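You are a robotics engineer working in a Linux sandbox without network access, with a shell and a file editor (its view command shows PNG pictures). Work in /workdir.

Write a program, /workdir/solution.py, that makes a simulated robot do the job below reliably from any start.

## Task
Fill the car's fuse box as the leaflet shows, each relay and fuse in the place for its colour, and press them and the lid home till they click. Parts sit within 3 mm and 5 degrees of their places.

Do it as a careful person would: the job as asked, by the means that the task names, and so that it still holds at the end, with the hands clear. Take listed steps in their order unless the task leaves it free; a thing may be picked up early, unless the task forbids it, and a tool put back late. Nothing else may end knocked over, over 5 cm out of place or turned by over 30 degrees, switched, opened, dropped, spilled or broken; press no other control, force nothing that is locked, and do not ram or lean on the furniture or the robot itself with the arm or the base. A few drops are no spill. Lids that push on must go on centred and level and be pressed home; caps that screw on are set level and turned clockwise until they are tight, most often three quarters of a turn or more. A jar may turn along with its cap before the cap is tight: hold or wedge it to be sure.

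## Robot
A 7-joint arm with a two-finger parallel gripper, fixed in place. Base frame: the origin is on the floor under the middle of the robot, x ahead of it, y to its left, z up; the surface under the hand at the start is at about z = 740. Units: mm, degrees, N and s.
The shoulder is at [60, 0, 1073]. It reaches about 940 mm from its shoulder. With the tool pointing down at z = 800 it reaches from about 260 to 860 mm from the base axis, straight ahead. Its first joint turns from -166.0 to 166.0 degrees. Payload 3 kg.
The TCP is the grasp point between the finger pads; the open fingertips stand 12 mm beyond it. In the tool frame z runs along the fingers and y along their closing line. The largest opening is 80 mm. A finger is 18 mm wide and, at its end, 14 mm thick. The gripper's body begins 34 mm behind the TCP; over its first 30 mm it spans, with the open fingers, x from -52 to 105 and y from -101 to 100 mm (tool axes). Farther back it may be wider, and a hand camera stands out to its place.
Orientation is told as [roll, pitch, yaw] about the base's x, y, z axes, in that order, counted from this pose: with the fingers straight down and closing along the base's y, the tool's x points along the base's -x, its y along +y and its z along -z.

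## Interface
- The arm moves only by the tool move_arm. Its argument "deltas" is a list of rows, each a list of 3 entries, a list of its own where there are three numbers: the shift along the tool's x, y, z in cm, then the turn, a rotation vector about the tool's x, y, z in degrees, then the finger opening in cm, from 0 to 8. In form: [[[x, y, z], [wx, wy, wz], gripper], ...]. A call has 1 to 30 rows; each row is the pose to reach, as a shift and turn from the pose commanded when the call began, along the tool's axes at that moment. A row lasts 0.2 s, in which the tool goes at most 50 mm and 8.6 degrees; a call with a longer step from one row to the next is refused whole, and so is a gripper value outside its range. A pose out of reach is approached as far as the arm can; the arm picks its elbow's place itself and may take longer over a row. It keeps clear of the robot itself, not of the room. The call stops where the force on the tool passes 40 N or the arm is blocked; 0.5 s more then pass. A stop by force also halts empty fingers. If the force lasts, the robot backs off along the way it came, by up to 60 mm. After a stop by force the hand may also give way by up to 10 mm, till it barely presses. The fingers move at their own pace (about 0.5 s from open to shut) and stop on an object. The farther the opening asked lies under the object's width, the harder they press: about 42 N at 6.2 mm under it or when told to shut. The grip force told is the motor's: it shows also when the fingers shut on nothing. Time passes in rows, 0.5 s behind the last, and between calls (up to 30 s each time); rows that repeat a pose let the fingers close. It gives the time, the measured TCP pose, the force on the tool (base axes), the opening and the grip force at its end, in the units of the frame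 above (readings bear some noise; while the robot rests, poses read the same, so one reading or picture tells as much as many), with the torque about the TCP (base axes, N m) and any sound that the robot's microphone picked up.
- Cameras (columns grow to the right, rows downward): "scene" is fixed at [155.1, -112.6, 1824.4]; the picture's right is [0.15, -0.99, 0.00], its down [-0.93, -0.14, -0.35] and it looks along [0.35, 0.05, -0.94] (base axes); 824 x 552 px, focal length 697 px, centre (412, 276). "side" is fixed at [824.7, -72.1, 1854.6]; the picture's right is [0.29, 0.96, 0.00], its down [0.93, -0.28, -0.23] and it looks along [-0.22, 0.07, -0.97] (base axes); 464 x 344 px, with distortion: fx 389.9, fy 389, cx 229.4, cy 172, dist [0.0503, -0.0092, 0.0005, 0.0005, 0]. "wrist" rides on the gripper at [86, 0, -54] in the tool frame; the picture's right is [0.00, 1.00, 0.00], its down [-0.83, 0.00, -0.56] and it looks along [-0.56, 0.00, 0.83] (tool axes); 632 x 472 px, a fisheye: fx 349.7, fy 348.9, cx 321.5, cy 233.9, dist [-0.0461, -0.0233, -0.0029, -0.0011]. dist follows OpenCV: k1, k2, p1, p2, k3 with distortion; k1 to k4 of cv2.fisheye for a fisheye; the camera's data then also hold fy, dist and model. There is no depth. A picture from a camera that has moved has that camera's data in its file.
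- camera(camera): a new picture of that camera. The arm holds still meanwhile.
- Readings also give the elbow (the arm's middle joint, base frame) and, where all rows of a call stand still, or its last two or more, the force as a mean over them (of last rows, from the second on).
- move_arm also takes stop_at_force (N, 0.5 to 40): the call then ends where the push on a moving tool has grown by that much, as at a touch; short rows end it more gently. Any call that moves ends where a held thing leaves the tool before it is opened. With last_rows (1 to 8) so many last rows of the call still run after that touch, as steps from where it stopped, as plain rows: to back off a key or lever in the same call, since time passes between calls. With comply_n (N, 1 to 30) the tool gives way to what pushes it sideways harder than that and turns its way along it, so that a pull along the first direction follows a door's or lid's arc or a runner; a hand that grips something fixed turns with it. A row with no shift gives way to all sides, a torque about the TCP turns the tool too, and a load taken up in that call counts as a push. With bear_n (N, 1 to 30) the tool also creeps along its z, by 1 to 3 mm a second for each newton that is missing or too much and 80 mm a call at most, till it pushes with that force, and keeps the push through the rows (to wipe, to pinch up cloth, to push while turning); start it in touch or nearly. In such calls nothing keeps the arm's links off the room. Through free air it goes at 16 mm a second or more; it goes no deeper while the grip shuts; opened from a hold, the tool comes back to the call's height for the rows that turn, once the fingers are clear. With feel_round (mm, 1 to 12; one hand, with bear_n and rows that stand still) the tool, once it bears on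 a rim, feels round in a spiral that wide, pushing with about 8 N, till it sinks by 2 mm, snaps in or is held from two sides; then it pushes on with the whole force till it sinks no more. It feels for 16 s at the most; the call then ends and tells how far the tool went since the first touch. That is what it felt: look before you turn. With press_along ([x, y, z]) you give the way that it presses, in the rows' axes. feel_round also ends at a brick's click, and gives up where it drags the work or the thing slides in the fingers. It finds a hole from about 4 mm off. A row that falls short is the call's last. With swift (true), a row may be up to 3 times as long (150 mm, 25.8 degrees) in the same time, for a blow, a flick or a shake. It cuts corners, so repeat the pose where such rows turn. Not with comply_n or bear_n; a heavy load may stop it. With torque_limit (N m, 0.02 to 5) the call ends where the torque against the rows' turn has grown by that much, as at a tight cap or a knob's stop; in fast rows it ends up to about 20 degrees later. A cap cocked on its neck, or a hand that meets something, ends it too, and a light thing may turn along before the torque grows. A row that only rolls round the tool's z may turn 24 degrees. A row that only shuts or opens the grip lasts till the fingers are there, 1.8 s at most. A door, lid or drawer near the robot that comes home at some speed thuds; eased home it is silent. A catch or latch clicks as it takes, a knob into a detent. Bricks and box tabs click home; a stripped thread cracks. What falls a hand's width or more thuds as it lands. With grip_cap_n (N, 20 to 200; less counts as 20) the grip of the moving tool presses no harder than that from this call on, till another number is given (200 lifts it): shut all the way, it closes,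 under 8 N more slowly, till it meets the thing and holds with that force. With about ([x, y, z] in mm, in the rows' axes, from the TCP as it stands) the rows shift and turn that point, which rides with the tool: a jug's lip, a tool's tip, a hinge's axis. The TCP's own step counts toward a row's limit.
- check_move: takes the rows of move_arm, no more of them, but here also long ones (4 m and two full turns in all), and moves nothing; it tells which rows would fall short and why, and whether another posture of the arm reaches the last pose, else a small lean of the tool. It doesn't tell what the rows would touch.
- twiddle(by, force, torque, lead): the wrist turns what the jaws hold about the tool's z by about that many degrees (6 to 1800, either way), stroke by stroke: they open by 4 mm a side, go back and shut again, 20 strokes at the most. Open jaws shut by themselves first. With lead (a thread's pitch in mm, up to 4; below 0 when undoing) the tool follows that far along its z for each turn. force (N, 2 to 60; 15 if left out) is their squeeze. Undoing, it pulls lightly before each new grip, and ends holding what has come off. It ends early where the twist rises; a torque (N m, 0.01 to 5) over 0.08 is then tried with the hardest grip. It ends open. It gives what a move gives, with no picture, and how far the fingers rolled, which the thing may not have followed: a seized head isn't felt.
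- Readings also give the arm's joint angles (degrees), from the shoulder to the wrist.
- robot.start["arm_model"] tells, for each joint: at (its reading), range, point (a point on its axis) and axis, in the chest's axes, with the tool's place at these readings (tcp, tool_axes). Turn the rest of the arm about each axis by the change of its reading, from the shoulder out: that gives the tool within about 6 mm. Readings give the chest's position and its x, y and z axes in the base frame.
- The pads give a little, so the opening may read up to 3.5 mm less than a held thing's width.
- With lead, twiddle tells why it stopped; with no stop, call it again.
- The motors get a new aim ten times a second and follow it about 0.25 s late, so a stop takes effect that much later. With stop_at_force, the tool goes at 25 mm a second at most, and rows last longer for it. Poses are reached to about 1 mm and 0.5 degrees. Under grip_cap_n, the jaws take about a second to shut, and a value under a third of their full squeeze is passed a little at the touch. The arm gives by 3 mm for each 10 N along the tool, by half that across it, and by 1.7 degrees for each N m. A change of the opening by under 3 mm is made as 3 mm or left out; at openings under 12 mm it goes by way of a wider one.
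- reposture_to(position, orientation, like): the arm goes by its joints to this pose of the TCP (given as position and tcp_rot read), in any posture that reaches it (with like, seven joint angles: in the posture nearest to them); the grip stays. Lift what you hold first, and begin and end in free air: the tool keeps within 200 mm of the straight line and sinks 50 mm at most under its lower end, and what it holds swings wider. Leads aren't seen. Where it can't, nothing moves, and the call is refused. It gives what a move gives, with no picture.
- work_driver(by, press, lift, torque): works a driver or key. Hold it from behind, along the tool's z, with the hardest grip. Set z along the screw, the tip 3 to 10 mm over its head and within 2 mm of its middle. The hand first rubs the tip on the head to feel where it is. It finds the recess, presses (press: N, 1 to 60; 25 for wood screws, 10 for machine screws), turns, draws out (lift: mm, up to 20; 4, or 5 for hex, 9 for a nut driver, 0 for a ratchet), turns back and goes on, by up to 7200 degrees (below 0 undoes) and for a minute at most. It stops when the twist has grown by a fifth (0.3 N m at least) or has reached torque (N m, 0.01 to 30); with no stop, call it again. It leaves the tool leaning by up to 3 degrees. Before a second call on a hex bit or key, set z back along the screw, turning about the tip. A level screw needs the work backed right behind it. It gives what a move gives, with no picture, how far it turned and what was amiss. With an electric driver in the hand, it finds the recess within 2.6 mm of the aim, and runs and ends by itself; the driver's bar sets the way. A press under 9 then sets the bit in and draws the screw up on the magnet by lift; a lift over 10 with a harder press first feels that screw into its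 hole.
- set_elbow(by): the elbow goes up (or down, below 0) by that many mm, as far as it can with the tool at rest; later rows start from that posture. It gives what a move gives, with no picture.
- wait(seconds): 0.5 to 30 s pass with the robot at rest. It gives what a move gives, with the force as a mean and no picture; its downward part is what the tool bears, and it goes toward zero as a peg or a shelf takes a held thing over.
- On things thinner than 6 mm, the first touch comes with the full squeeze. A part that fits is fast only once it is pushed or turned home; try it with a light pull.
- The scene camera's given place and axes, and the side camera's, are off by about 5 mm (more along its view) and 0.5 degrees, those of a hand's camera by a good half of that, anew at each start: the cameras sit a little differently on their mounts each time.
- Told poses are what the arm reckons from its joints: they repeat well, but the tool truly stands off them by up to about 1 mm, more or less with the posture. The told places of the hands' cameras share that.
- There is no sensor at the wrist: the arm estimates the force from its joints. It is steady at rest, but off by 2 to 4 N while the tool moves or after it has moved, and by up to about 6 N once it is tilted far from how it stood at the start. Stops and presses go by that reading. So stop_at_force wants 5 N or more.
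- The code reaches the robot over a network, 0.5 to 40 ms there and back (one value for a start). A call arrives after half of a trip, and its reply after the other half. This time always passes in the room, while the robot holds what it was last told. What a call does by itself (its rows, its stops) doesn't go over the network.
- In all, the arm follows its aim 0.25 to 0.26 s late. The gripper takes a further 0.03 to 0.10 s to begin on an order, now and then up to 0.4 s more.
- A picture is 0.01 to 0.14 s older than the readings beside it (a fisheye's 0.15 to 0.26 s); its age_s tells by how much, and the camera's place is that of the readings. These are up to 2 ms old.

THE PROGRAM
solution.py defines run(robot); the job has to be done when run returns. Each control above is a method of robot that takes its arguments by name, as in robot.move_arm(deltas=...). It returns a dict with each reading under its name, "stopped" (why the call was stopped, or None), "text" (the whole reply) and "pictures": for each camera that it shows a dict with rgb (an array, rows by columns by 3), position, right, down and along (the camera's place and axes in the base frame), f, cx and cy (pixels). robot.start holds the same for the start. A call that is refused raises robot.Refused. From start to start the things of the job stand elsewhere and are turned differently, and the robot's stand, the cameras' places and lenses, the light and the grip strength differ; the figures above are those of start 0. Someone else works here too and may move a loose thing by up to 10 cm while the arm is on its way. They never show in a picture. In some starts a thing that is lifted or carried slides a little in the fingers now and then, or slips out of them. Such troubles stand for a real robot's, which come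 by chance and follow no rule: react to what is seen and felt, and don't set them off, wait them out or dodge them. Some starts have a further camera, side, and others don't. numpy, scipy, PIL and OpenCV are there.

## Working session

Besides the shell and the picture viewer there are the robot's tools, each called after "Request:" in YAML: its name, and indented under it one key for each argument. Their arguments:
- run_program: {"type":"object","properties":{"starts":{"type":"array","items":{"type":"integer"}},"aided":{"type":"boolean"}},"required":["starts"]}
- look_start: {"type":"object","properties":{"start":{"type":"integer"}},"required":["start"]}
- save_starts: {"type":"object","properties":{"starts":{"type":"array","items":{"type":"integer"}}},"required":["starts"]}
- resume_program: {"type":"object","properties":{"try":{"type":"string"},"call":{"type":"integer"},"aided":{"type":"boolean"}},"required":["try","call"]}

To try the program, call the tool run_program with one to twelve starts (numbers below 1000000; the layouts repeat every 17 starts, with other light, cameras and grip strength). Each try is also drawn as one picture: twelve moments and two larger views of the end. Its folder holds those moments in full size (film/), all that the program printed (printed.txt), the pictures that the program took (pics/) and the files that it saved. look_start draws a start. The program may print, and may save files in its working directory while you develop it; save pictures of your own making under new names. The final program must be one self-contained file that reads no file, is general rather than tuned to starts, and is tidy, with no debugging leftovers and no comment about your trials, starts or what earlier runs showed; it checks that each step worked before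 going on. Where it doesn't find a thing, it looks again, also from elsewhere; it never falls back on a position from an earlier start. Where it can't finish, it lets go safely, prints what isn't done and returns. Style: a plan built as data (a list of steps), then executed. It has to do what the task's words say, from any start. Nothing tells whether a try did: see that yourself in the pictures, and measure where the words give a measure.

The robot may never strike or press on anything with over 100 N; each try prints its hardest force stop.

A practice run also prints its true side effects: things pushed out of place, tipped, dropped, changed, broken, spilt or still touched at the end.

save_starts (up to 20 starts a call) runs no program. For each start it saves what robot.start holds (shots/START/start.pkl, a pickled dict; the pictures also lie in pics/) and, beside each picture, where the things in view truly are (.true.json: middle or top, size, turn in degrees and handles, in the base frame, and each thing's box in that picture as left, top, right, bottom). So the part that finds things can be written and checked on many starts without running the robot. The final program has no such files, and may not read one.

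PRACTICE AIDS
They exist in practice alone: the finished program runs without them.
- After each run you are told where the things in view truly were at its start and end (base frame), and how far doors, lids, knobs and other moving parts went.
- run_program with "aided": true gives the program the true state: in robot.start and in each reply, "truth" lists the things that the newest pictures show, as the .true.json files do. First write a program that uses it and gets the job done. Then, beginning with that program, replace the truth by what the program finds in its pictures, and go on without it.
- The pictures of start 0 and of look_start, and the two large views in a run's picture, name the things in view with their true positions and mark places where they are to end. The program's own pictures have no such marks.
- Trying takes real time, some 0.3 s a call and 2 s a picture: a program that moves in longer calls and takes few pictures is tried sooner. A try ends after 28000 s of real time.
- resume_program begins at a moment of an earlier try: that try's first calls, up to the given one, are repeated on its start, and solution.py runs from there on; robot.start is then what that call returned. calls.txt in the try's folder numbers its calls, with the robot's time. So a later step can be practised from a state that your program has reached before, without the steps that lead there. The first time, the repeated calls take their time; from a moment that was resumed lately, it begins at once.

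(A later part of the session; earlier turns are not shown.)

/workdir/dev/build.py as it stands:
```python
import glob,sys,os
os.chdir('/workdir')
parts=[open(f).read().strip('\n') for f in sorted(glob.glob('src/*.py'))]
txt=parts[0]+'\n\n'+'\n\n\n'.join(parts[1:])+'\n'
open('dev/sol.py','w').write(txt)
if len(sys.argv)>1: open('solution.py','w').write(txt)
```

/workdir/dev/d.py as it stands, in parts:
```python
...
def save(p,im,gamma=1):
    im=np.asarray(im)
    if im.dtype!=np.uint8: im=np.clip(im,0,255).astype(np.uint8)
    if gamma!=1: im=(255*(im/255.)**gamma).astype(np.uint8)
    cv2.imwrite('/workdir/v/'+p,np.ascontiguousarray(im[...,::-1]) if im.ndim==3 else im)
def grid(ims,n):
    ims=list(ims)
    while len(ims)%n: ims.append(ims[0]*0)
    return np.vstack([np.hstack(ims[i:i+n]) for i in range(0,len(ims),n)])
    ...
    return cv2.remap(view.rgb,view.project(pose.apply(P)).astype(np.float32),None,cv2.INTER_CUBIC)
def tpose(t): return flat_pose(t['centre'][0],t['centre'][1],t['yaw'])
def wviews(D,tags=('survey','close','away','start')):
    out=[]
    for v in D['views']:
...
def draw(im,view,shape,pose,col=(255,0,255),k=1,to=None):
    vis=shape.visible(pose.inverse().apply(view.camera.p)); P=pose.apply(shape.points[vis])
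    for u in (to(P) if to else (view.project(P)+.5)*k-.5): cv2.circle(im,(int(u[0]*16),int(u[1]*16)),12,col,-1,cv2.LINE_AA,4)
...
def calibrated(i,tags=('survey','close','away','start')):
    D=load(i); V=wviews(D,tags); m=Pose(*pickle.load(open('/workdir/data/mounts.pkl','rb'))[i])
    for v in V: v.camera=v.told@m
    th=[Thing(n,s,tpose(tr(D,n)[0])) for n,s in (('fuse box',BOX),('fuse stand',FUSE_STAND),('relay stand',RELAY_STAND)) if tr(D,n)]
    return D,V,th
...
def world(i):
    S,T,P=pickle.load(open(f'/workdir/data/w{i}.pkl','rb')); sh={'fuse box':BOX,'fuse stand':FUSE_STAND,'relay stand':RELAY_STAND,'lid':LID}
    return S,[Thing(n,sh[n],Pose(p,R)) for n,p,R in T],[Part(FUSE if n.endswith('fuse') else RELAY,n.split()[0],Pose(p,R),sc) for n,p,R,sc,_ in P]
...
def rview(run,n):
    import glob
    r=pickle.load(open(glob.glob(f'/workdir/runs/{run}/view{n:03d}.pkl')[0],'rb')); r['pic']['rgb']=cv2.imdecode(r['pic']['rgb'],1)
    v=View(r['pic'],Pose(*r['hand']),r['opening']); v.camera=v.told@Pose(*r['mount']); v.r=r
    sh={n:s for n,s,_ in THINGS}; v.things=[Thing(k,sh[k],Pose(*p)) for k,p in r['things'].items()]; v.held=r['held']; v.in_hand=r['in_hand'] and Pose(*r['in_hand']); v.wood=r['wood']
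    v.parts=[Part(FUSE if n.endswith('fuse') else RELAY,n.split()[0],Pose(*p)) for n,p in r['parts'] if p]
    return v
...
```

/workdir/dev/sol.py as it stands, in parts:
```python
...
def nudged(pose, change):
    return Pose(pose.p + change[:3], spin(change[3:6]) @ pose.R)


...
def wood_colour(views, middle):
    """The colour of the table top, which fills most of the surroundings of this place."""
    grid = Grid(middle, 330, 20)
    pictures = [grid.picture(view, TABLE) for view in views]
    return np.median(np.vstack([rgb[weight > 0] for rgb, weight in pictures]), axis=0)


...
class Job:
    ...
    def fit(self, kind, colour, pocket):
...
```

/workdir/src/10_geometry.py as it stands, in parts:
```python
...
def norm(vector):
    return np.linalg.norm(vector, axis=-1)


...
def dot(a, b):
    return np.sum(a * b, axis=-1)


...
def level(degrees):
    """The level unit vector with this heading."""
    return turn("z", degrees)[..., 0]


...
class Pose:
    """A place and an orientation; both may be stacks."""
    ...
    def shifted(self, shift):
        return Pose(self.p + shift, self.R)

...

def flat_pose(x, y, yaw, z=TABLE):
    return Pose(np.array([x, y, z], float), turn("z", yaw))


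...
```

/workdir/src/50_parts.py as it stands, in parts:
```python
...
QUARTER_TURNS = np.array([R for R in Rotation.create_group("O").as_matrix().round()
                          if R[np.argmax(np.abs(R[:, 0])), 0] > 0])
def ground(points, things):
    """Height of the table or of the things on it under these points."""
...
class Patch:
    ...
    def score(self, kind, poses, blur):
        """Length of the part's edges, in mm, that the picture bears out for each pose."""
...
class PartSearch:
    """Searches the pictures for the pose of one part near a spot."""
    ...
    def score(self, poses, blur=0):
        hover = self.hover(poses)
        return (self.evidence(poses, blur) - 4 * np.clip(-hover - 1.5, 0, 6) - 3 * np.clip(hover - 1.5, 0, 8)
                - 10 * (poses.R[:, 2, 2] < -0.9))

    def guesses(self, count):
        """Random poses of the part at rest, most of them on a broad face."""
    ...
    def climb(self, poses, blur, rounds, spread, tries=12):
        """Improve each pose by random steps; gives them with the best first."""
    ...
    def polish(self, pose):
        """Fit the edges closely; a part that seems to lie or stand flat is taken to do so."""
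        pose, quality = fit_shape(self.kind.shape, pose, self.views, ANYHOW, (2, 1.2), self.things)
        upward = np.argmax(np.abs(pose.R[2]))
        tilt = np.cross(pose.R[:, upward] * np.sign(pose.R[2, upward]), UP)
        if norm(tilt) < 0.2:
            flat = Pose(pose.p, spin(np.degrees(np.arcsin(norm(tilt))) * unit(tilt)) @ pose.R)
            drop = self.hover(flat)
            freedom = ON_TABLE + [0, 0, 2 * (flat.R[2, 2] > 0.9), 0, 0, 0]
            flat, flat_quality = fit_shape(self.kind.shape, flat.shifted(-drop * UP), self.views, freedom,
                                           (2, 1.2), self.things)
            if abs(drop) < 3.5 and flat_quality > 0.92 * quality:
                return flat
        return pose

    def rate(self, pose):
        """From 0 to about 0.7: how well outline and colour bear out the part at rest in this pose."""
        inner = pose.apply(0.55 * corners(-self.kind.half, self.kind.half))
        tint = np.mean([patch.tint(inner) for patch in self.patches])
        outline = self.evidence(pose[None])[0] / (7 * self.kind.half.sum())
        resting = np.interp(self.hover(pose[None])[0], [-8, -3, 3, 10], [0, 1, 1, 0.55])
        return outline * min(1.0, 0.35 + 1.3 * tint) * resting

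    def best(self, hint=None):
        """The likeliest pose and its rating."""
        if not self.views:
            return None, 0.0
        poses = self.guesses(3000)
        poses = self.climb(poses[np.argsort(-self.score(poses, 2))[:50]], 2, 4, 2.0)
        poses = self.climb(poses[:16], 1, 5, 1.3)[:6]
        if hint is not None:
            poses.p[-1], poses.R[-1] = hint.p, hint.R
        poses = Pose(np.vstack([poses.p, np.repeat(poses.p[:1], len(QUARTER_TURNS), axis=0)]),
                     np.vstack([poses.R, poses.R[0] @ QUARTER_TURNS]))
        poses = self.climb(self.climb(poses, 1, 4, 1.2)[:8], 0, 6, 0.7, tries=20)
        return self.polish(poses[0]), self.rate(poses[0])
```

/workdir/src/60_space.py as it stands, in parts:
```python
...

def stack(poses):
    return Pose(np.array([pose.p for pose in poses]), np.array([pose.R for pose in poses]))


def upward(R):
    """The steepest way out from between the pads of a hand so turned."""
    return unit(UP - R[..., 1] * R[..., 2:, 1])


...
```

```bash
cd /workdir/runs/; tail -8 018_start18/log.txt | cut -c1-200; tail -5 018_start18/calls.txt | cut -c1-300; grep -v '^check' 018_start17/log.txt | cut -c1-170 | sed -n '18,130p'
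```

```text
!!!!! the arm stopped on its way (out of reach)
!!!!! the arm stopped on its way (out of reach)
!!!!! the arm stopped on its way (out of reach)
!!!!! the arm stopped on its way (out of reach)
!!!!! the arm stopped on its way (out of reach)
!!!!! the arm stopped on its way (out of reach)
!!!!! the arm stopped on its way (out of reach)
!!!!! the arm stopped on its way (out of reach)
70 90.6 s move_arm
71 91.5 s move_arm
72 92.2 s move_arm
73 93.1 s move_arm
74 93.8 s move_arm
view 11 [ 712.1 -329.7  938.9] [-72.  -0.   0.] t 51.9
view 12 [ 719.2 -340.4  881.3] [53.  0.  4.] t 57.8
lid 0.59 [ 711.11 -334.05  745.15] [-0.    0.08  1.  ]
take lid lift 0.0 [53.  0.  4.] short 0.0 off [1.01 0.35 0.33]
  width 13.9 for 13.7 [-1.5  0.6 -0.8]
view 13 [ 717.  -338.9  841.8] [53.  0.  5.] t 71.5
  held lid 0.7 [ 0.09  0.18 62.51] change [0.3  0.18 0.27] [ 0.07 -0.04 -0.02]
view 14 [397.2 448.  832.6] [15. -0.  0.] t 82.2
  held lid 0.71 [ 0.26 -0.07 61.95] change [ 0.18 -0.26 -0.56] [ 0.04 -0.21 -0.02]
park [396.56 447.58 740.  ] 15.0 short 3.65
===== press the white relay home
view 15 [ 494.8 -329.3  865.6] [17.  0.  0.] t 98.8
measure white relay 1 0.0 [ 487.87 -329.37  743.63] [ 3.96  2.15 -6.37] [-0.98 -0.13 -0.14]
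view 16 [ 496.  -296.5  956. ] [-103.   -0.    0.] t 103.5
view 17 [ 543.9 -438.8  979.6] [117. -15.   0.] t 111.3
view 18 [ 600.1 -378.   979.3] [157. -15.  -0.] t 113.8
search [('white relay', array([ 484., -331.,  750.]), 0.56)]
!!!!! the white relay was not where it had been
view 19 [ 483.1 -326.1  866.1] [137.  -0.  -0.] t 117.3
measure white relay 1 0.57 [ 483.72 -331.53  750.  ] [ 0.07 -0.32  0.  ] [-1. -0. -0.]
view 20 [ 493.1 -333.2  835.4] [75. -0.  0.] t 121.8
measure white relay 2 0.61 [ 483.67 -331.32  750.  ] [-0.06  0.22  0.  ] [-1. -0. -0.]
measure black relay 2 0.49 [ 504.11 -382.58  750.  ] [0.14 0.01 0.  ] [-1.  0.  0.]
take white relay lift 0.4 [74.  0.  0.] short 0.0 off [-0.06  0.22  0.5 ]
  width 0.0 for 37.0 [-1.5 -1.5  0.3]
!!!!! the fingers missed the white relay
view 21 [ 489.  -325.   865.7] [77. -0.  0.] t 139.0
measure white relay 1 0.05 [ 488.74 -321.38  767.98] [ 5.07  9.94 17.98] [-0.08  0.58  0.81]
view 22 [ 471.7 -300.1  955.4] [-62.   0.  -0.] t 144.2
view 23 [ 366.9 -325.1  980.4] [ -3. -15.  -0.] t 147.3
view 24 [ 599.7 -377.7  979.8] [157. -15.  -0.] t 153.1
search [('white relay', array([ 490., -265.,  750.]), 0.56)]
!!!!! the white relay was not where it had been
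view 25 [ 488.6 -260.   865.4] [144.  -0.   0.] t 156.5
measure white relay 1 0.13 [ 490.16 -264.64  750.  ] [ 0.1  -0.03  0.  ] [-1. -0. -0.]
view 26 [ 459.2 -266.7  955.7] [4. 0. 0.] t 161.7
view 27 [ 508.6 -132.9  955.3] [-96.   0.  -0.] t 165.8
view 28 [ 440.1 -372.6  979.4] [ 64. -15.   0.] t 171.5
search [('white relay', array([ 490., -265.,  750.]), 0.5)]
!!!!! the white relay was not where it had been
view 29 [ 496.8 -258.2  865.6] [64.  0.  0.] t 175.5
measure white relay 1 0.7 [ 489.76 -264.31  750.  ] [-0.28  0.27  0.  ] [-1. -0.  0.]
view 30 [ 493.4 -264.5  830.2] [-15.   0.   0.] t 180.2
measure white relay 2 0.56 [ 489.79 -264.16  750.  ] [0.02 0.15 0.  ] [-1.  0.  0.]
take white relay lift 0.3 [-15.   0.   0.] short 0.0 off [ 0.41 -0.14 -0.07]
  width 27.3 for 28.0 [-1.7 -0.3 -0.3]
view 31 [338.  400.7 848.5] [15.  0.  0.] t 202.6
  held coarse 0.0 -0.75 0.0 0.28
  held white relay 0.77 [0.19 0.2  5.  ] change [-0.48  0.2  -0.7 ] [-0.44 -0.61 -0.2 ]
lay white relay 0.0 [15.  1. -0.] short 0.7
view 32 [343.  402.7 914.3] [10.  0. -0.] t 211.8
measure white relay 1 0.44 [342.48 403.43 793.  ] [ 5.89  1.93 -5.8 ] [-0.24 -0.04  0.97]
view 33 [340.5 398.6 876. ] [15. -2.  2.] t 215.0
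measure white relay 2 0.38 [336.8  401.52 797.5 ] [-5.68 -1.91  4.5 ] [-1.  0.  0.]
take white relay head 0.44 [-165.   78.   -0.] short 0.0 off [ 0.51 -0.06  0.5 ]
  width 27.3 for 28.0 [-1.  -3.6  1.1]
view 34 [637.4  85.2 830. ] [ 90. -11.   0.] t 243.0
  held coarse 0.0 0.0 -3.0 0.17
  held white relay 0.75 [0.91 0.38 9.29] change [ 1.13  0.38 -0.08] [0.86 0.47 0.38]
  box 0.65 [-0.17 -0.39  0.46] [-0.24 -0.32 -0.02]
insert white relay [ 91. -12.   1.] [638.14  86.53 807.21]
  press [0.56 0.47 5.19] [-4.3  1.1 15.3] 27.3 [] None
  press [0.56 0.57 4.99] [-4.7  1.5 15.1] 27.3 [] None
  press [1.26 0.17 4.99] [-3.4 -0.7 13.9] 27.3 [] None
  press [ 1.16 -0.63  5.09] [-2.3 -2.  14.2] 27.3 [] None
  press [0.36 0.57 4.39] [-6.1  1.4 16.8] 27.3 [] None
  press [0.36 0.57 4.39] [-6.1  1.4 16.8] 27.3 [] None
  eased [0.16 0.47 4.59] [ 2.9  1.8 -3.4] [-1.42 -0.1  -4.39]
view 35 [638.   85.8 847.7] [ 91. -12.   1.] t 273.0
  box 0.62 [-0.21 -0.08 -0.1 ] [-0.29 -0.18  0.12]
  proud 5.0 0.3
!!!!! the white relay is not home
view 36 [637.3  93.2 919.5] [83.  0. -0.] t 276.5
measure white relay 1 0.64 [637.7   87.26 802.55] [ 0.5  -0.53  0.03] [0. 0. 1.]
view 37 [637.1  86.4 887.3] [90.  1.  0.] t 279.7
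measure white relay 2 0.58 [637.94  87.38 802.63] [0.23 0.12 0.08] [-0.  0.  1.]
take white relay head 0.14 [90.  0.  0.] short 0.0 off [-0.14  0.22  0.37]
  width 27.3 for 28.0 [ 0.  -1.1 -0.2]
view 38 [637.5  87.9 830.7] [90. -1. -0.] t 297.9
  held coarse 0.0 0.0 3.0 0.25
  held white relay 0.79 [-0.59  0.25  9.81] change [-0.58  0.25  0.14] [ 0.71 -0.43  0.28]
  box 0.68 [-0.31  0.14 -0.28] [-0.39  0.07  0.04]
insert white relay [90.  0.  1.] [637.73  87.33 807.4 ]
  press [0.47 0.37 4.8 ] [-4.1 -1.5 16.5] 27.3 [] None
  press [0.37 0.27 4.6 ] [-4.6 -1.4 17. ] 27.3 [] None
  press [0.27 0.27 4.4 ] [-5.1 -1.6 17.3] 27.3 [] None
  press [0.17 0.27 4.3 ] [-5.6  0.1 15.6] 27.3 [] None
  press [0.47 0.37 2.9 ] [-4.6  1.8 12.6] 27.3 [] None
  press [-0.13  0.27  0.3 ] [-1.8  1.2 16. ] 27.3 ['snap'] None
  eased [-0.23  0.27  0.3 ] [ 4.5  3.6 -2.9] [-0.27  0.23 -0.3 ]
view 39 [636.6  86.8 844.5] [90.  0.  0.] t 331.9
  box 0.68 [-0.24  0.08 -0.44] [-0.26 -0.04  0.02]
  proud 7.0 0.23
!!!!! the white relay is not home
view 40 [637.   93.5 921.1] [83.  0.  0.] t 335.4
measure white relay 1 0.53 [636.72  85.86 802.77] [-0.66 -1.87 -1.59] [-0.93  0.05  0.35]
view 41 [638.  115.6 868.7] [92. 70.  3.] t 340.0
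measure white relay 2 0.48 [637.17  87.69 798.48] [ 0.45  1.82 -4.3 ] [ 0. -0.  1.]
take white relay head 0.14 [90.  0.  0.] short 0.0 off [ 0.33 -0.29  0.22]
  width 27.3 for 28.0 [ 0.8 -1.3  0.8]
view 42 [637.2  87.1 830.4] [90. -0. -0.] t 358.3
  held coarse 0.0 0.0 3.0 0.25
  held white relay 0.78 [-1.17  0.11  9.93] change [-0.89  0.11  0.41] [0.73 0.21 0.3 ]
  box 0.67 [-0.36  0.08 -0.27] [-0.42  0.01  0.08]
insert white relay [91. -0.  1.] [636.5   87.3  807.42]
  press [0.6  0.4  5.18] [-4.3  1.7 13.7] 27.3 [] None
  press [0.5  0.5  4.88] [-4.6  0.9 13.5] 27.3 [] None
  press [0.4  0.5  4.68] [-4.3  0.4 14.8] 27.3 [] None
  press [0.4  0.5  4.18] [-3.9 -0.7 17.1] 27.3 [] None
  press [0.1  0.5  1.78] [-2.9 -0.2 11.1] 27.3 [] None
  press [-0.1   0.3   0.08] [-1.3 -1.  17.3] 27.3 ['snap'] None
  eased [-0.1   0.3   0.08] [ 6.4  1.8 -3.8] [-0.3   0.1  -0.08]
view 43 [635.1  86.8 842.9] [91. -0.  0.] t 391.8
```

```bash
cd /workdir/runs/; grep -v '^check' 018_start18/log.txt | cut -c1-170 | sed -n '18,26p'; grep -v '^check' 018_start17/log.txt | cut -c1-170 | sed -n '130,400p' | grep -E 'insert|press|!!!|proud|take|lay' | head -40; cd ../dev; cat > sheet.py <<'EOF'
from d import *
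ims=[]
for n in eval(sys.argv[2]):
    v=rview(sys.argv[1],n); im=(255*(v.rgb/255.)**.8).astype(np.uint8)
    if len(sys.argv)>3:
        for t in v.things: draw(im,v,t.shape,v.hand@v.in_hand if t.name==v.held else t.pose,(0,255,255))
        for t in v.parts: draw(im,v,t.shape,t.pose,(255,0,255))
    cv2.putText(im,str(n),(40,30),0,.8,(255,255,255),2); ims.append(cv2.resize(im,None,fx=.8,fy=.8,interpolation=cv2.INTER_AREA))
save('a.png',grid(ims,3))
EOF
python3 sheet.py 018_start17 "[15,25,32,33,34,39]"
```

```text
view 11 [ 65.4 313.3 921. ] [ 9. 15. -0.] t 56.9
view 12 [ 49.  319.8 884.1] [135.   0.   9.] t 63.1
lid 0.23 [ 33.27 302.68 748.43] [-0.    0.17  0.99]
!!!!! the arm stopped on its way (out of reach)
!!!!! the arm stopped on its way (out of reach)
!!!!! the arm stopped on its way (out of reach)
!!!!! the arm stopped on its way (out of reach)
!!!!! the arm stopped on its way (out of reach)
!!!!! the arm stopped on its way (out of reach)
  proud 1.0 0.24
===== press the black relay home
measure black relay 1 0.61 [ 555.14 -164.95  773.73] [-0.42  0.69 -0.64] [ 0. -0.  1.]
measure black relay 2 0.59 [ 555.09 -164.83  773.53] [-0.05  0.12 -0.2 ] [ 0. -0.  1.]
take black relay head 0.14 [90.  0.  0.] short 0.0 off [ 0.11 -0.27 -0.33]
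  held black relay 0.65 [-0.37  0.58  8.42] change [-0.13  0.58 -0.15] [-0.06  0.67  0.84]
insert black relay [91. -1. -0.] [637.13  53.91 805.96]
  press [0.77 0.49 4.94] [-3.8  1.3 14.5] 27.3 [] None
  press [ 1.27 -0.01  4.84] [-3.6  1.4 15. ] 27.3 [] None
  press [ 1.27 -0.01  4.84] [-3.2 -1.4 14.8] 27.3 [] None
  press [1.07 0.19 4.74] [-4.3 -0.1 14.9] 27.3 [] None
  press [0.37 0.59 4.44] [-5.4  0.4 15.6] 27.3 [] None
  press [0.37 0.59 4.44] [-5.4  0.4 15.6] 27.3 [] None
  proud 12.0 0.3
!!!!! the black relay is not home
measure black relay 1 0.42 [635.65  62.07 809.15] [-0.52  7.65 -0.21] [-0.  0.  1.]
measure black relay 2 0.4 [634.76  64.77 806.92] [-0.89  2.7  -2.23] [-0.82  0.21 -0.54]
take black relay lift 0.32 [98.  0. 12.] short 0.0 off [ 0.3  -0.26 -0.47]
  held black relay 0.41 [-10.08  -0.31   2.19] change [-5.03 -0.31 -2.31] [-1.15 -1.46  0.22]
lay black relay 1.0 [-165.   -7.   -1.] short 17.58
measure black relay 1 0.66 [336.43 432.98 801.41] [  7.94   3.16 -18.79] [-0.95 -0.25  0.17]
measure black relay 2 0.64 [341.32 433.22 813.  ] [ 4.89  0.24 11.59] [-0. -0.  1.]
take black relay head 0.14 [-164.    0.    0.] short 0.0 off [ 0.08  0.08 -0.1 ]
  held black relay 0.67 [-0.62  0.27 10.21] change [-0.54  0.27  1.31] [-0.15  1.01  0.53]
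insert black relay [91. -1. -0.] [636.88  53.57 807.93]
  press [0.12 0.73 4.37] [-4.2  0.4 17.1] 27.3 [] None
  press [0.02 0.73 4.07] [-3.9  0.3 18. ] 27.3 [] None
  press [-0.18  0.73  3.87] [-2.3  0.7 16.2] 27.3 [] None
  press [-0.28  0.63  1.17] [-3.6  1.2 10.3] 27.3 [] None
  press [-0.48  0.83  0.07] [-1.7  1.7  8.6] 27.3 ['snap'] None
  press [-0.58  0.83 -0.13] [-1.   1.8 15.9] 27.3 ['snap'] None
  proud 11.5 0.24
!!!!! the black relay is not home
measure black relay 1 0.43 [636.13  60.98 811.9 ] [-0.44  6.79  3.03] [-0.84 -0.19  0.51]
measure black relay 2 0.31 [637.86  61.48 810.75] [ 1.73  0.51 -1.16] [-0.7   0.06 -0.71]
take black relay lift 0.16 [90.  0.  0.] short 0.0 off [-0.06  0.02 -0.09]
  held black relay 0.49 [9.7  0.09 6.58] change [ 9.65  0.09 11.93] [ -0.64 -24.79  -0.41]
lay black relay 1.6 [15. 31. -0.] short 2.86
measure black relay 1 0.54 [319.42 458.5  800.9 ] [-1.64 -0.92 -6.09] [-0.94 -0.02  0.33]
measure black relay 2 0.57 [318.42 458.14 799.16] [-1.   -0.36 -1.74] [-1.   -0.01 -0.02]
```

View /workdir/v/a.png

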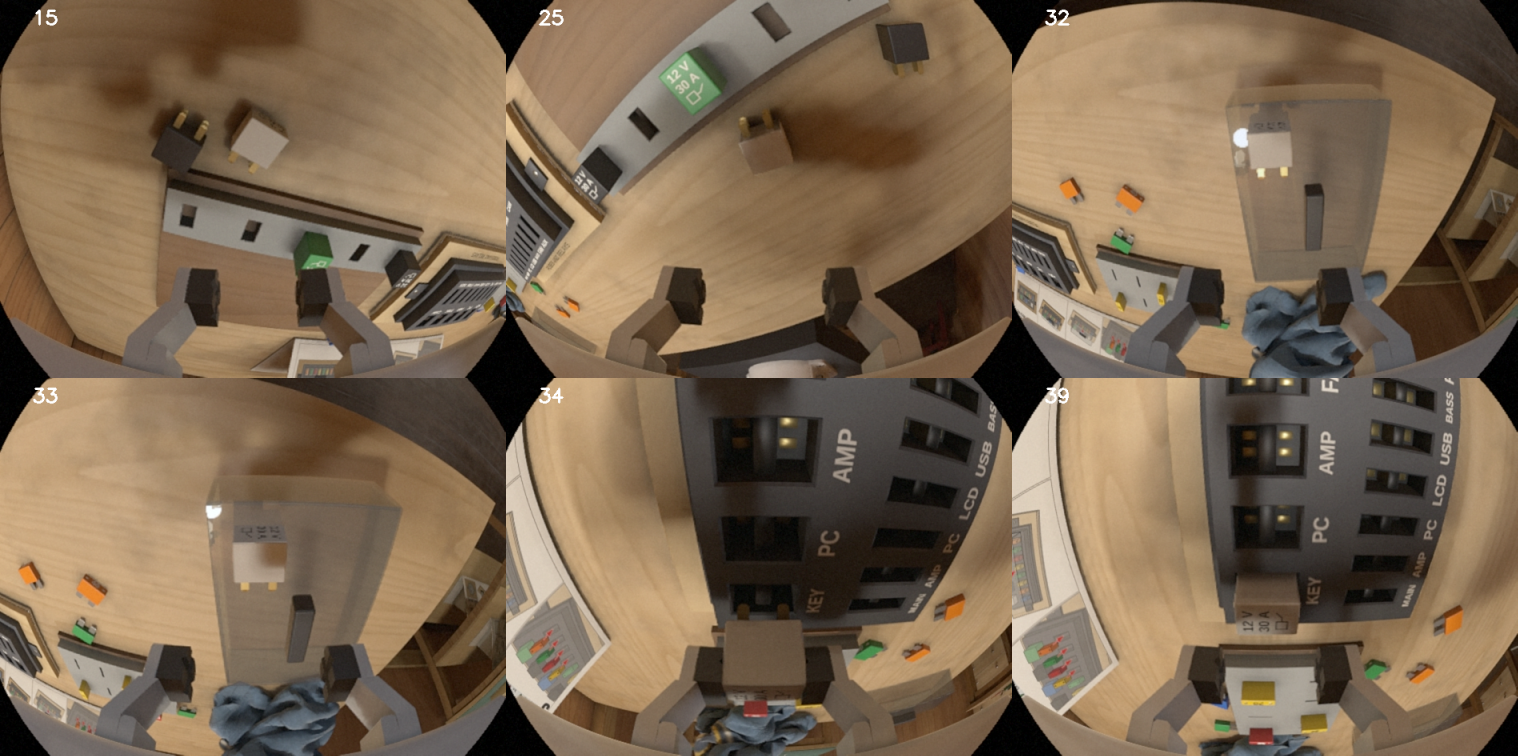

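```bash
cd /workdir; python3 - <<'EOF'
s=open('src/50_parts.py').read()
s=s.replace('''        """Fit the edges closely; a part that seems to lie or stand flat is taken to do so."""''','''        """Fit the edges closely, with the fit's quality; a part that seems to be level is taken to be so."""''')
s=s.replace('''                return flat
        return pose
''','''                return flat, flat_quality
        return pose, quality
''')
i=s.index('    def best(')
s=s[:i]+'''    def anyhow(self):
        """The likeliest pose among all that the part can take here."""
        poses = self.guesses(3000)
        poses = self.climb(poses[np.argsort(-self.score(poses, 2))[:50]], 2, 4, 2.0)
        poses = self.climb(poses[:16], 1, 5, 1.3)[:6]
        poses = Pose(np.vstack([poses.p, np.repeat(poses.p[:1], len(QUARTER_TURNS), axis=0)]),
                     np.vstack([poses.R, poses.R[0] @ QUARTER_TURNS]))
        return self.climb(self.climb(poses, 1, 4, 1.2)[:8], 0, 6, 0.7, tries=20)[0]

    def best(self):
        """The likeliest pose and its rating."""
        if not self.views:
            return None, 0.0
        pose = self.anyhow()
        return self.polish(pose)[0], self.rate(pose)

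    def track(self, expected):
        """The pose in close pictures, where shadows hide colours, and the quality of its fit."""
        if not self.views:
            return expected, 0.0
        nearby = self.climb(self.climb(expected[None][[0] * 4], 1, 3, 1.0), 0, 5, 0.7)[0]
        fits = [self.polish(pose) for pose in (expected, nearby, self.anyhow())]
        poses = stack([pose for pose, _ in fits])
        merit = (self.score(poses) / (7 * self.kind.half.sum()) + [quality for _, quality in fits]) + [0.06, 0.04, 0]
        return fits[np.argmax(merit)]
'''
open('src/50_parts.py','w').write(s)
s=open('src/60_space.py').read()
i=s.index('def stack'); j=s.index('def upward'); st=s[i:j]
open('src/60_space.py','w').write(s[:i]+s[j:])
s=open('src/10_geometry.py').read()
s=s.replace("def flat_pose",st+"def flat_pose")
open('src/10_geometry.py','w').write(s)
EOF
python3 dev/build.py; cd dev;  export OMP_NUM_THREADS=1 OPENBLAS_NUM_THREADS=1
cat > t19.py <<'EOF'
from d import *
rng=np.random.default_rng(0); Q=[];E=[]
for i in eval(sys.argv[1]):
    S,th,P=world(i); D,V,_=calibrated(i); wood=wood_colour(V,th[0].pose.p)
    for p in P:
        U=sorted([v for v in V if v.kind=='close'],key=lambda v:norm(np.array(v.tag[2])-p.pose.p))[:2]
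        h=nudged(p.pose,rng.normal(size=6)*[1,1,.5,2,2,3])
        f,q=PartSearch(p.kind,p.colour,h.p,U,wood,th).track(h); e=norm(f.p-p.pose.p); a=np.degrees(np.arccos(np.clip(dot(f.R[:,2],p.pose.R[:,2]),-1,1))); Q.append(q)
        if e>2 or a>12 or q<.5: print(i,p.name,p.pose.p.round(),'q',round(q,2),'err',round(e,1),round(a),p.pose.R[2].round(1),f.R[2].round(1))
        for _ in range(20):
            h=p.pose.shifted(45*level(rng.uniform(0,360)))
            if min(norm(o.pose.p-h.p) for o in P)>40 and abs(ground(h.p,th)-ground(p.pose.p,th))<1: 
                s=PartSearch(p.kind,p.colour,h.p,U,wood,th); f,q=s.track(h)
                if s.views: E.append((q,s.rate(f)))
                break
print(np.percentile(Q,[0,2,10,50])); E=np.array(E); print(np.percentile(E[:,0],[50,90,98,100]),E[np.argsort(-E[:,0])[:8]].T)
EOF
(python3 t19.py "range(0,9)" > /tmp/a.txt 2>&1 & python3 t19.py "range(9,17)" > /tmp/b.txt 2>&1; wait); cat /tmp/a.txt /tmp/b.txt
```

```text
0 yellow fuse [585. 300. 775.] q 0.65 err 2.3 0 [ 0. -0.  1.] [ 0. -0.  1.]
1 orange fuse [221. 627. 744.] q 0.63 err 2.8 3 [-1.  0.  0.] [-1.   0.1  0. ]
2 orange fuse [377. 611. 774.] q 0.69 err 2.2 14 [-0.2 -0.   1. ] [-0.  0.  1.]
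2 red fuse [427. 727. 745.] q 0.47 err 1.4 2 [-1.  -0.  -0.2] [-1.   0.1 -0.1]
2 orange fuse [486. 666. 743.] q 0.65 err 3.5 11 [-0.9  0.  -0.4] [-1.  -0.  -0.2]
4 orange fuse [232. 657. 746.] q 0.75 err 2.4 2 [-1.   0.  -0.1] [-1.  -0.  -0.1]
5 yellow fuse [209. 824. 749.] q 0.0 err 0.8 3 [-0.9  0.  -0.4] [-0.9 -0.  -0.4]
5 green fuse [196. 625. 746.] q 0.72 err 2.5 8 [-1.  -0.  -0.1] [-1.  0. -0.]
6 black relay [822.  32. 750.] q 0.48 err 0.4 1 [-1. -0. -0.] [-1. -0. -0.]
7 blue relay [ 555. -164.  774.] q 0.75 err 2.3 0 [0. 0. 1.] [0. 0. 1.]
[0.   0.5  0.59 0.67]
[0.22 0.36 0.42 0.65] [[0.65 0.45 0.43 0.41 0.4  0.4  0.4  0.4 ]
 [0.07 0.1  0.06 0.12 0.1  0.01 0.05 0.08]]
9 green fuse [314. 821. 744.] q 0.0 err 0.8 7 [-1. -0. -0.] [-1.   0.  -0.1]
9 orange fuse [327. 641. 774.] q 0.73 err 2.0 13 [-0.2 -0.   1. ] [0. 0. 1.]
11 green fuse [585. 291. 775.] q 0.62 err 2.5 0 [ 0. -0.  1.] [ 0. -0.  1.]
11 green fuse [645. 210. 773.] q 0.57 err 2.9 0 [0. 0. 1.] [0. 0. 1.]
12 yellow fuse [194. 681. 744.] q 0.68 err 2.4 3 [-1.  0.  0.] [-1.   0.   0.1]
[0.   0.52 0.59 0.66]
[0.21 0.36 0.42 0.48] [[0.48 0.42 0.42 0.4  0.37 0.37 0.37 0.36]
 [0.05 0.05 0.07 0.04 0.15 0.05 0.06 0.12]]
```

```bash
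cd /workdir; ls; wc -l src/*.py dev/*.py; cat src/00_head.py src/10_geometry.py src/20_arm.py
```

```text
data
dev
pics
runs
shots
solution.py
src
start0
v
     9 src/00_head.py
   129 src/10_geometry.py
   135 src/20_arm.py
    79 src/30_camera.py
   140 src/40_fit.py
   117 src/45_things.py
   196 src/50_parts.py
   184 src/55_survey.py
    98 src/60_space.py
   277 src/65_plans.py
   224 src/70_scene.py
   361 src/80_job.py
     6 dev/build.py
    46 dev/collect.py
   102 dev/d.py
    26 dev/exp1.py
    15 dev/hooks.py
    79 dev/lib.py
     8 dev/mkworld.py
    17 dev/mont.py
     9 dev/sheet.py
  1970 dev/sol.py
    13 dev/t1.py
    17 dev/t10.py
     9 dev/t11.py
     8 dev/t12.py
    15 dev/t13.py
    13 dev/t14.py
    13 dev/t15.py
    15 dev/t16.py
    16 dev/t17.py
     7 dev/t18.py
    16 dev/t19.py
    21 dev/t2.py
    23 dev/t3.py
    13 dev/t4.py
    20 dev/t5.py
    14 dev/t6.py
    17 dev/t7.py
    11 dev/t8.py
    23 dev/t9.py
  4511 total
"""Fill a car's fuse box as its leaflet shows and close it with the lid."""
from copy import copy
from dataclasses import dataclass, field, replace
from itertools import combinations, product

import cv2
import numpy as np
from scipy import fft, ndimage, optimize
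from scipy.spatial.transform import Rotation
# ---------------------------------------------------------------- geometry

TABLE = 740.0
SHOULDER = np.array([60.0, 0.0, 1073.0])
UP = np.array([0.0, 0.0, 1.0])
FINGERS_DOWN = np.diag([-1.0, 1.0, -1.0])


def turn(axis, degrees):
    """Rotation matrix (or a stack of them) about a base axis: 'x', 'y' or 'z'."""
    angle = np.radians(degrees)
    i, j, k = {"x": (1, 2, 0), "y": (2, 0, 1), "z": (0, 1, 2)}[axis]
    matrix = np.zeros(np.shape(angle) + (3, 3))
    matrix[..., i, i] = matrix[..., j, j] = np.cos(angle)
    matrix[..., j, i] = np.sin(angle)
    matrix[..., i, j] = -np.sin(angle)
    matrix[..., k, k] = 1.0
    return matrix


def spin(vector):
    """Rotation matrix of a rotation vector in degrees."""
    return Rotation.from_rotvec(vector, degrees=True).as_matrix()


def turn_between(first, second):
    """Rotation vector in degrees from one orientation to another, in the axes of the first."""
    return Rotation.from_matrix(first.T @ second).as_rotvec(degrees=True)


def norm(vector):
    return np.linalg.norm(vector, axis=-1)


def unit(vector):
    return vector / np.maximum(norm(vector), 1e-9)[..., None]


def dot(a, b):
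    return np.sum(a * b, axis=-1)


def heading(vector):
    return np.degrees(np.arctan2(vector[..., 1], vector[..., 0]))


def level(degrees):
    """The level unit vector with this heading."""
    return turn("z", degrees)[..., 0]


def wrap(degrees, middle=0.0):
    return (degrees - middle + 180.0) % 360.0 - 180.0 + middle


def azimuth(point):
    return heading(point - SHOULDER)


def reach(point):
    return norm((point - SHOULDER)[..., :2])


@dataclass(frozen=True)
class Pose:
    """A place and an orientation; both may be stacks."""
    p: np.ndarray
    R: np.ndarray

    def __matmul__(self, other):
        return Pose(self.p + (self.R @ other.p[..., None])[..., 0], self.R @ other.R)

    def __getitem__(self, index):
        return Pose(self.p[index], self.R[index])

    def inverse(self):
        back = np.swapaxes(self.R, -1, -2)
        return Pose(-(back @ self.p[..., None])[..., 0], back)

    def apply(self, points):
        points = np.asarray(points, float)
        return points @ np.swapaxes(self.R, -1, -2) + (self.p if self.p.ndim == 1 else self.p[..., None, :])

    def shifted(self, shift):
        return Pose(self.p + shift, self.R)

    def backed(self, distance):
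        return Pose(self.p - distance * self.R[..., 2], self.R)

    @property
    def yaw(self):
        return heading(self.R[..., 0])


def stack(poses):
    return Pose(np.array([pose.p for pose in poses]), np.array([pose.R for pose in poses]))


def flat_pose(x, y, yaw, z=TABLE):
    return Pose(np.array([x, y, z], float), turn("z", yaw))


def hand_turn(yaw, pitch=0.0, roll=0.0):
    """Tool orientation; a positive pitch lifts the camera's side of the hand."""
    return turn("z", yaw) @ turn("x", roll) @ turn("y", pitch) @ FINGERS_DOWN


def hand_angles(R):
    """Yaw, pitch and roll that hand_turn makes this orientation of."""
    yaw, roll, pitch = Rotation.from_matrix(R @ FINGERS_DOWN).as_euler("ZXY", degrees=True).T
    return yaw, pitch, roll


def corners(low, high):
    return np.array(list(product(*zip(low, high))), float)


def entry(origins, rays, low, high):
    """How far along each ray it enters an upright block; infinite where it misses."""
    inverse = 1 / np.where(np.abs(rays) < 1e-9, 1e-9, rays)
    first, second = (low - origins) * inverse, (high - origins) * inverse
    near, far = np.minimum(first, second).max(axis=-1), np.maximum(first, second).min(axis=-1)
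    return np.where((near < far) & (far > 0), near, np.inf)


def block(size, x=0.0, y=0.0, z=0.0):
    """Low and high corner of a block whose underside has its middle at x, y, z."""
    half = np.array([size[0] / 2, size[1] / 2, 0.0])
    return np.array([x, y, z]) - half, np.array([x, y, z + size[2]]) + half
# ---------------------------------------------------------------- the arm

UPPER_ARM, FOREARM, ELBOW_OFFSET, WRIST_OFFSET, HAND_LENGTH = 316.0, 384.0, 82.5, 88.0, 207.4


class Setback(Exception):
    """A step went otherwise than planned; it may be tried again after a new look."""


class Moved(Setback):
    """The table is no longer as it was seen."""


def log(*items):
    print(*[round(float(x), 2) if isinstance(x, (float, np.floating)) else x for x in items], file=LOG, flush=True)


LOG = open("log.txt", "a")
np.set_printoptions(precision=2, suppress=True, linewidth=200, legacy="1.25")


def posture(pose):
    """Elbow-up posture for tool poses: wrist place, spare stretch, wrist bend and last joint."""
    upper, fore = np.hypot(UPPER_ARM, ELBOW_OFFSET), np.hypot(FOREARM, ELBOW_OFFSET)
    along = pose.R[..., 2]
    flange = pose.p - HAND_LENGTH * along
    forearm = level(azimuth(flange))
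    for _ in range(6):
        offset = unit(forearm - dot(forearm, along)[..., None] * along)
        wrist = flange - WRIST_OFFSET * offset
        span = norm(wrist - SHOULDER)
        cosine = np.clip((span ** 2 + fore ** 2 - upper ** 2) / (2 * span * fore), -1, 1)
        slope = (np.arcsin((wrist[..., 2] - SHOULDER[2]) / span) - np.arccos(cosine)
                 - np.arctan2(ELBOW_OFFSET, FOREARM))
        forearm = np.cos(slope)[..., None] * level(azimuth(wrist)) + np.sin(slope)[..., None] * UP
    bend = np.degrees(np.arccos(np.clip(dot(forearm, along), -1, 1)))
    last = np.degrees(np.arctan2(dot(offset, pose.R[..., 1]), -dot(offset, pose.R[..., 0])))
    return wrist, upper + fore - span, bend, wrap(last, -45.0)


def reachable(pose, spare=6.0):
    _, slack, bend, last = posture(pose)
    return (slack > spare) & (slack < 470) & (bend > 12) & (bend < 165) & (last > -200) & (last < 110)


def within_reach(poses):
    """The poses, drawn toward the robot as far as need be."""
    return poses.shifted(-1.1 * np.maximum(0, 4 - posture(poses)[1])[..., None] * level(azimuth(poses.p)))


def sweep(start, goal):
    """Poses of a swing round the robot, both ends included, that stays within the last joint's range."""
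    def coordinates(pose):
        yaw, pitch, roll = hand_angles(pose.R)
        bearing = azimuth(pose.p)
        return np.array([reach(pose.p), bearing, pose.p[2], wrap(yaw, bearing + 45), pitch, roll])

    first, last = coordinates(start), coordinates(goal)
    change = last - first
    length = norm(np.array([change[0], np.radians(change[1]) * max(first[0], last[0]), change[2]]))
    count = int(max(1, np.ceil(length / 34), np.ceil((norm(change[3:]) + abs(change[5]) / 2) / 7.5)))
    r, bearing, z, yaw, pitch, roll = (first + np.outer(np.arange(count + 1) / count, change)).T
    places = SHOULDER + r[:, None] * level(bearing)
    places[:, 2] = z
    return Pose(places, hand_turn(yaw, pitch, roll))


def straight(start, goal, step=30.0):
    """Poses along the straight way from the start to the goal."""
    rotation = turn_between(start.R, goal.R)
    count = int(max(1, np.ceil(norm(goal.p - start.p) / step), np.ceil(norm(rotation) / 7.5)))
    return [Pose(start.p + (goal.p - start.p) * k, start.R @ spin(rotation * k))
            for k in np.arange(1, count + 1) / count]


class Arm:
    """Moves the tool and keeps track of the pose that was commanded."""

    def __init__(self, robot):
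        self.robot = robot
        self.reading = robot.start
        self.aim = self.pose
        self.opening = 80.0
        self.sounds = []

    @property
    def pose(self):
        told = Rotation.from_euler("xyz", self.reading["tcp_rot"], degrees=True).as_matrix()
        return Pose(np.array(self.reading["position"], float), told @ FINGERS_DOWN)

    @property
    def force(self):
        return np.array(self.reading["wrist_force"], float)

    @property
    def width(self):
        return float(self.reading["grip_width"])

    def _rows(self, poses):
        return [[(self.aim.R.T @ (pose.p - self.aim.p) / 10).tolist(),
                 turn_between(self.aim.R, pose.R).tolist(), self.opening / 10] for pose in poses]

    def follow(self, poses, **options):
        """Run through the poses, one to a row; False if the robot stopped on the way."""
        while poses:
            count = 1
            while (count < min(30, len(poses))
                   and norm(turn_between(self.aim.R, poses[count].R)) < 165):
                count += 1
            batch, poses = poses[:count], poses[count:]
            self.reading = self.robot.move_arm(deltas=self._rows(batch), **options)
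            if self.reading.get("heard"):
                self.sounds.append(str(self.reading["heard"]))
            if self.reading["stopped"] or any(key.startswith("out of reach") for key in self.reading):
                self.aim = self.pose
                return False
            self.aim = batch[-1]
        return True

    def line(self, goal, step=30.0, **options):
        return self.follow(straight(self.aim, goal, step), **options)

    def settle(self, goal, tolerance=0.25):
        """Bring the measured pose onto the goal, which the arm alone misses by a millimetre."""
        for _ in range(5):
            miss, askew = goal.p - self.pose.p, turn_between(self.pose.R, goal.R)
            if norm(miss[:2]) < tolerance and abs(miss[2]) < 2 * tolerance and norm(askew) < 0.5:
                break
            if not self.line(Pose(self.aim.p + 0.8 * miss, self.aim.R @ spin(0.7 * askew))):
                return False
        return True

    def grip(self, opening):
        self.opening = float(np.clip(opening, 0, 80))
        self.follow([self.aim] * 2)
```

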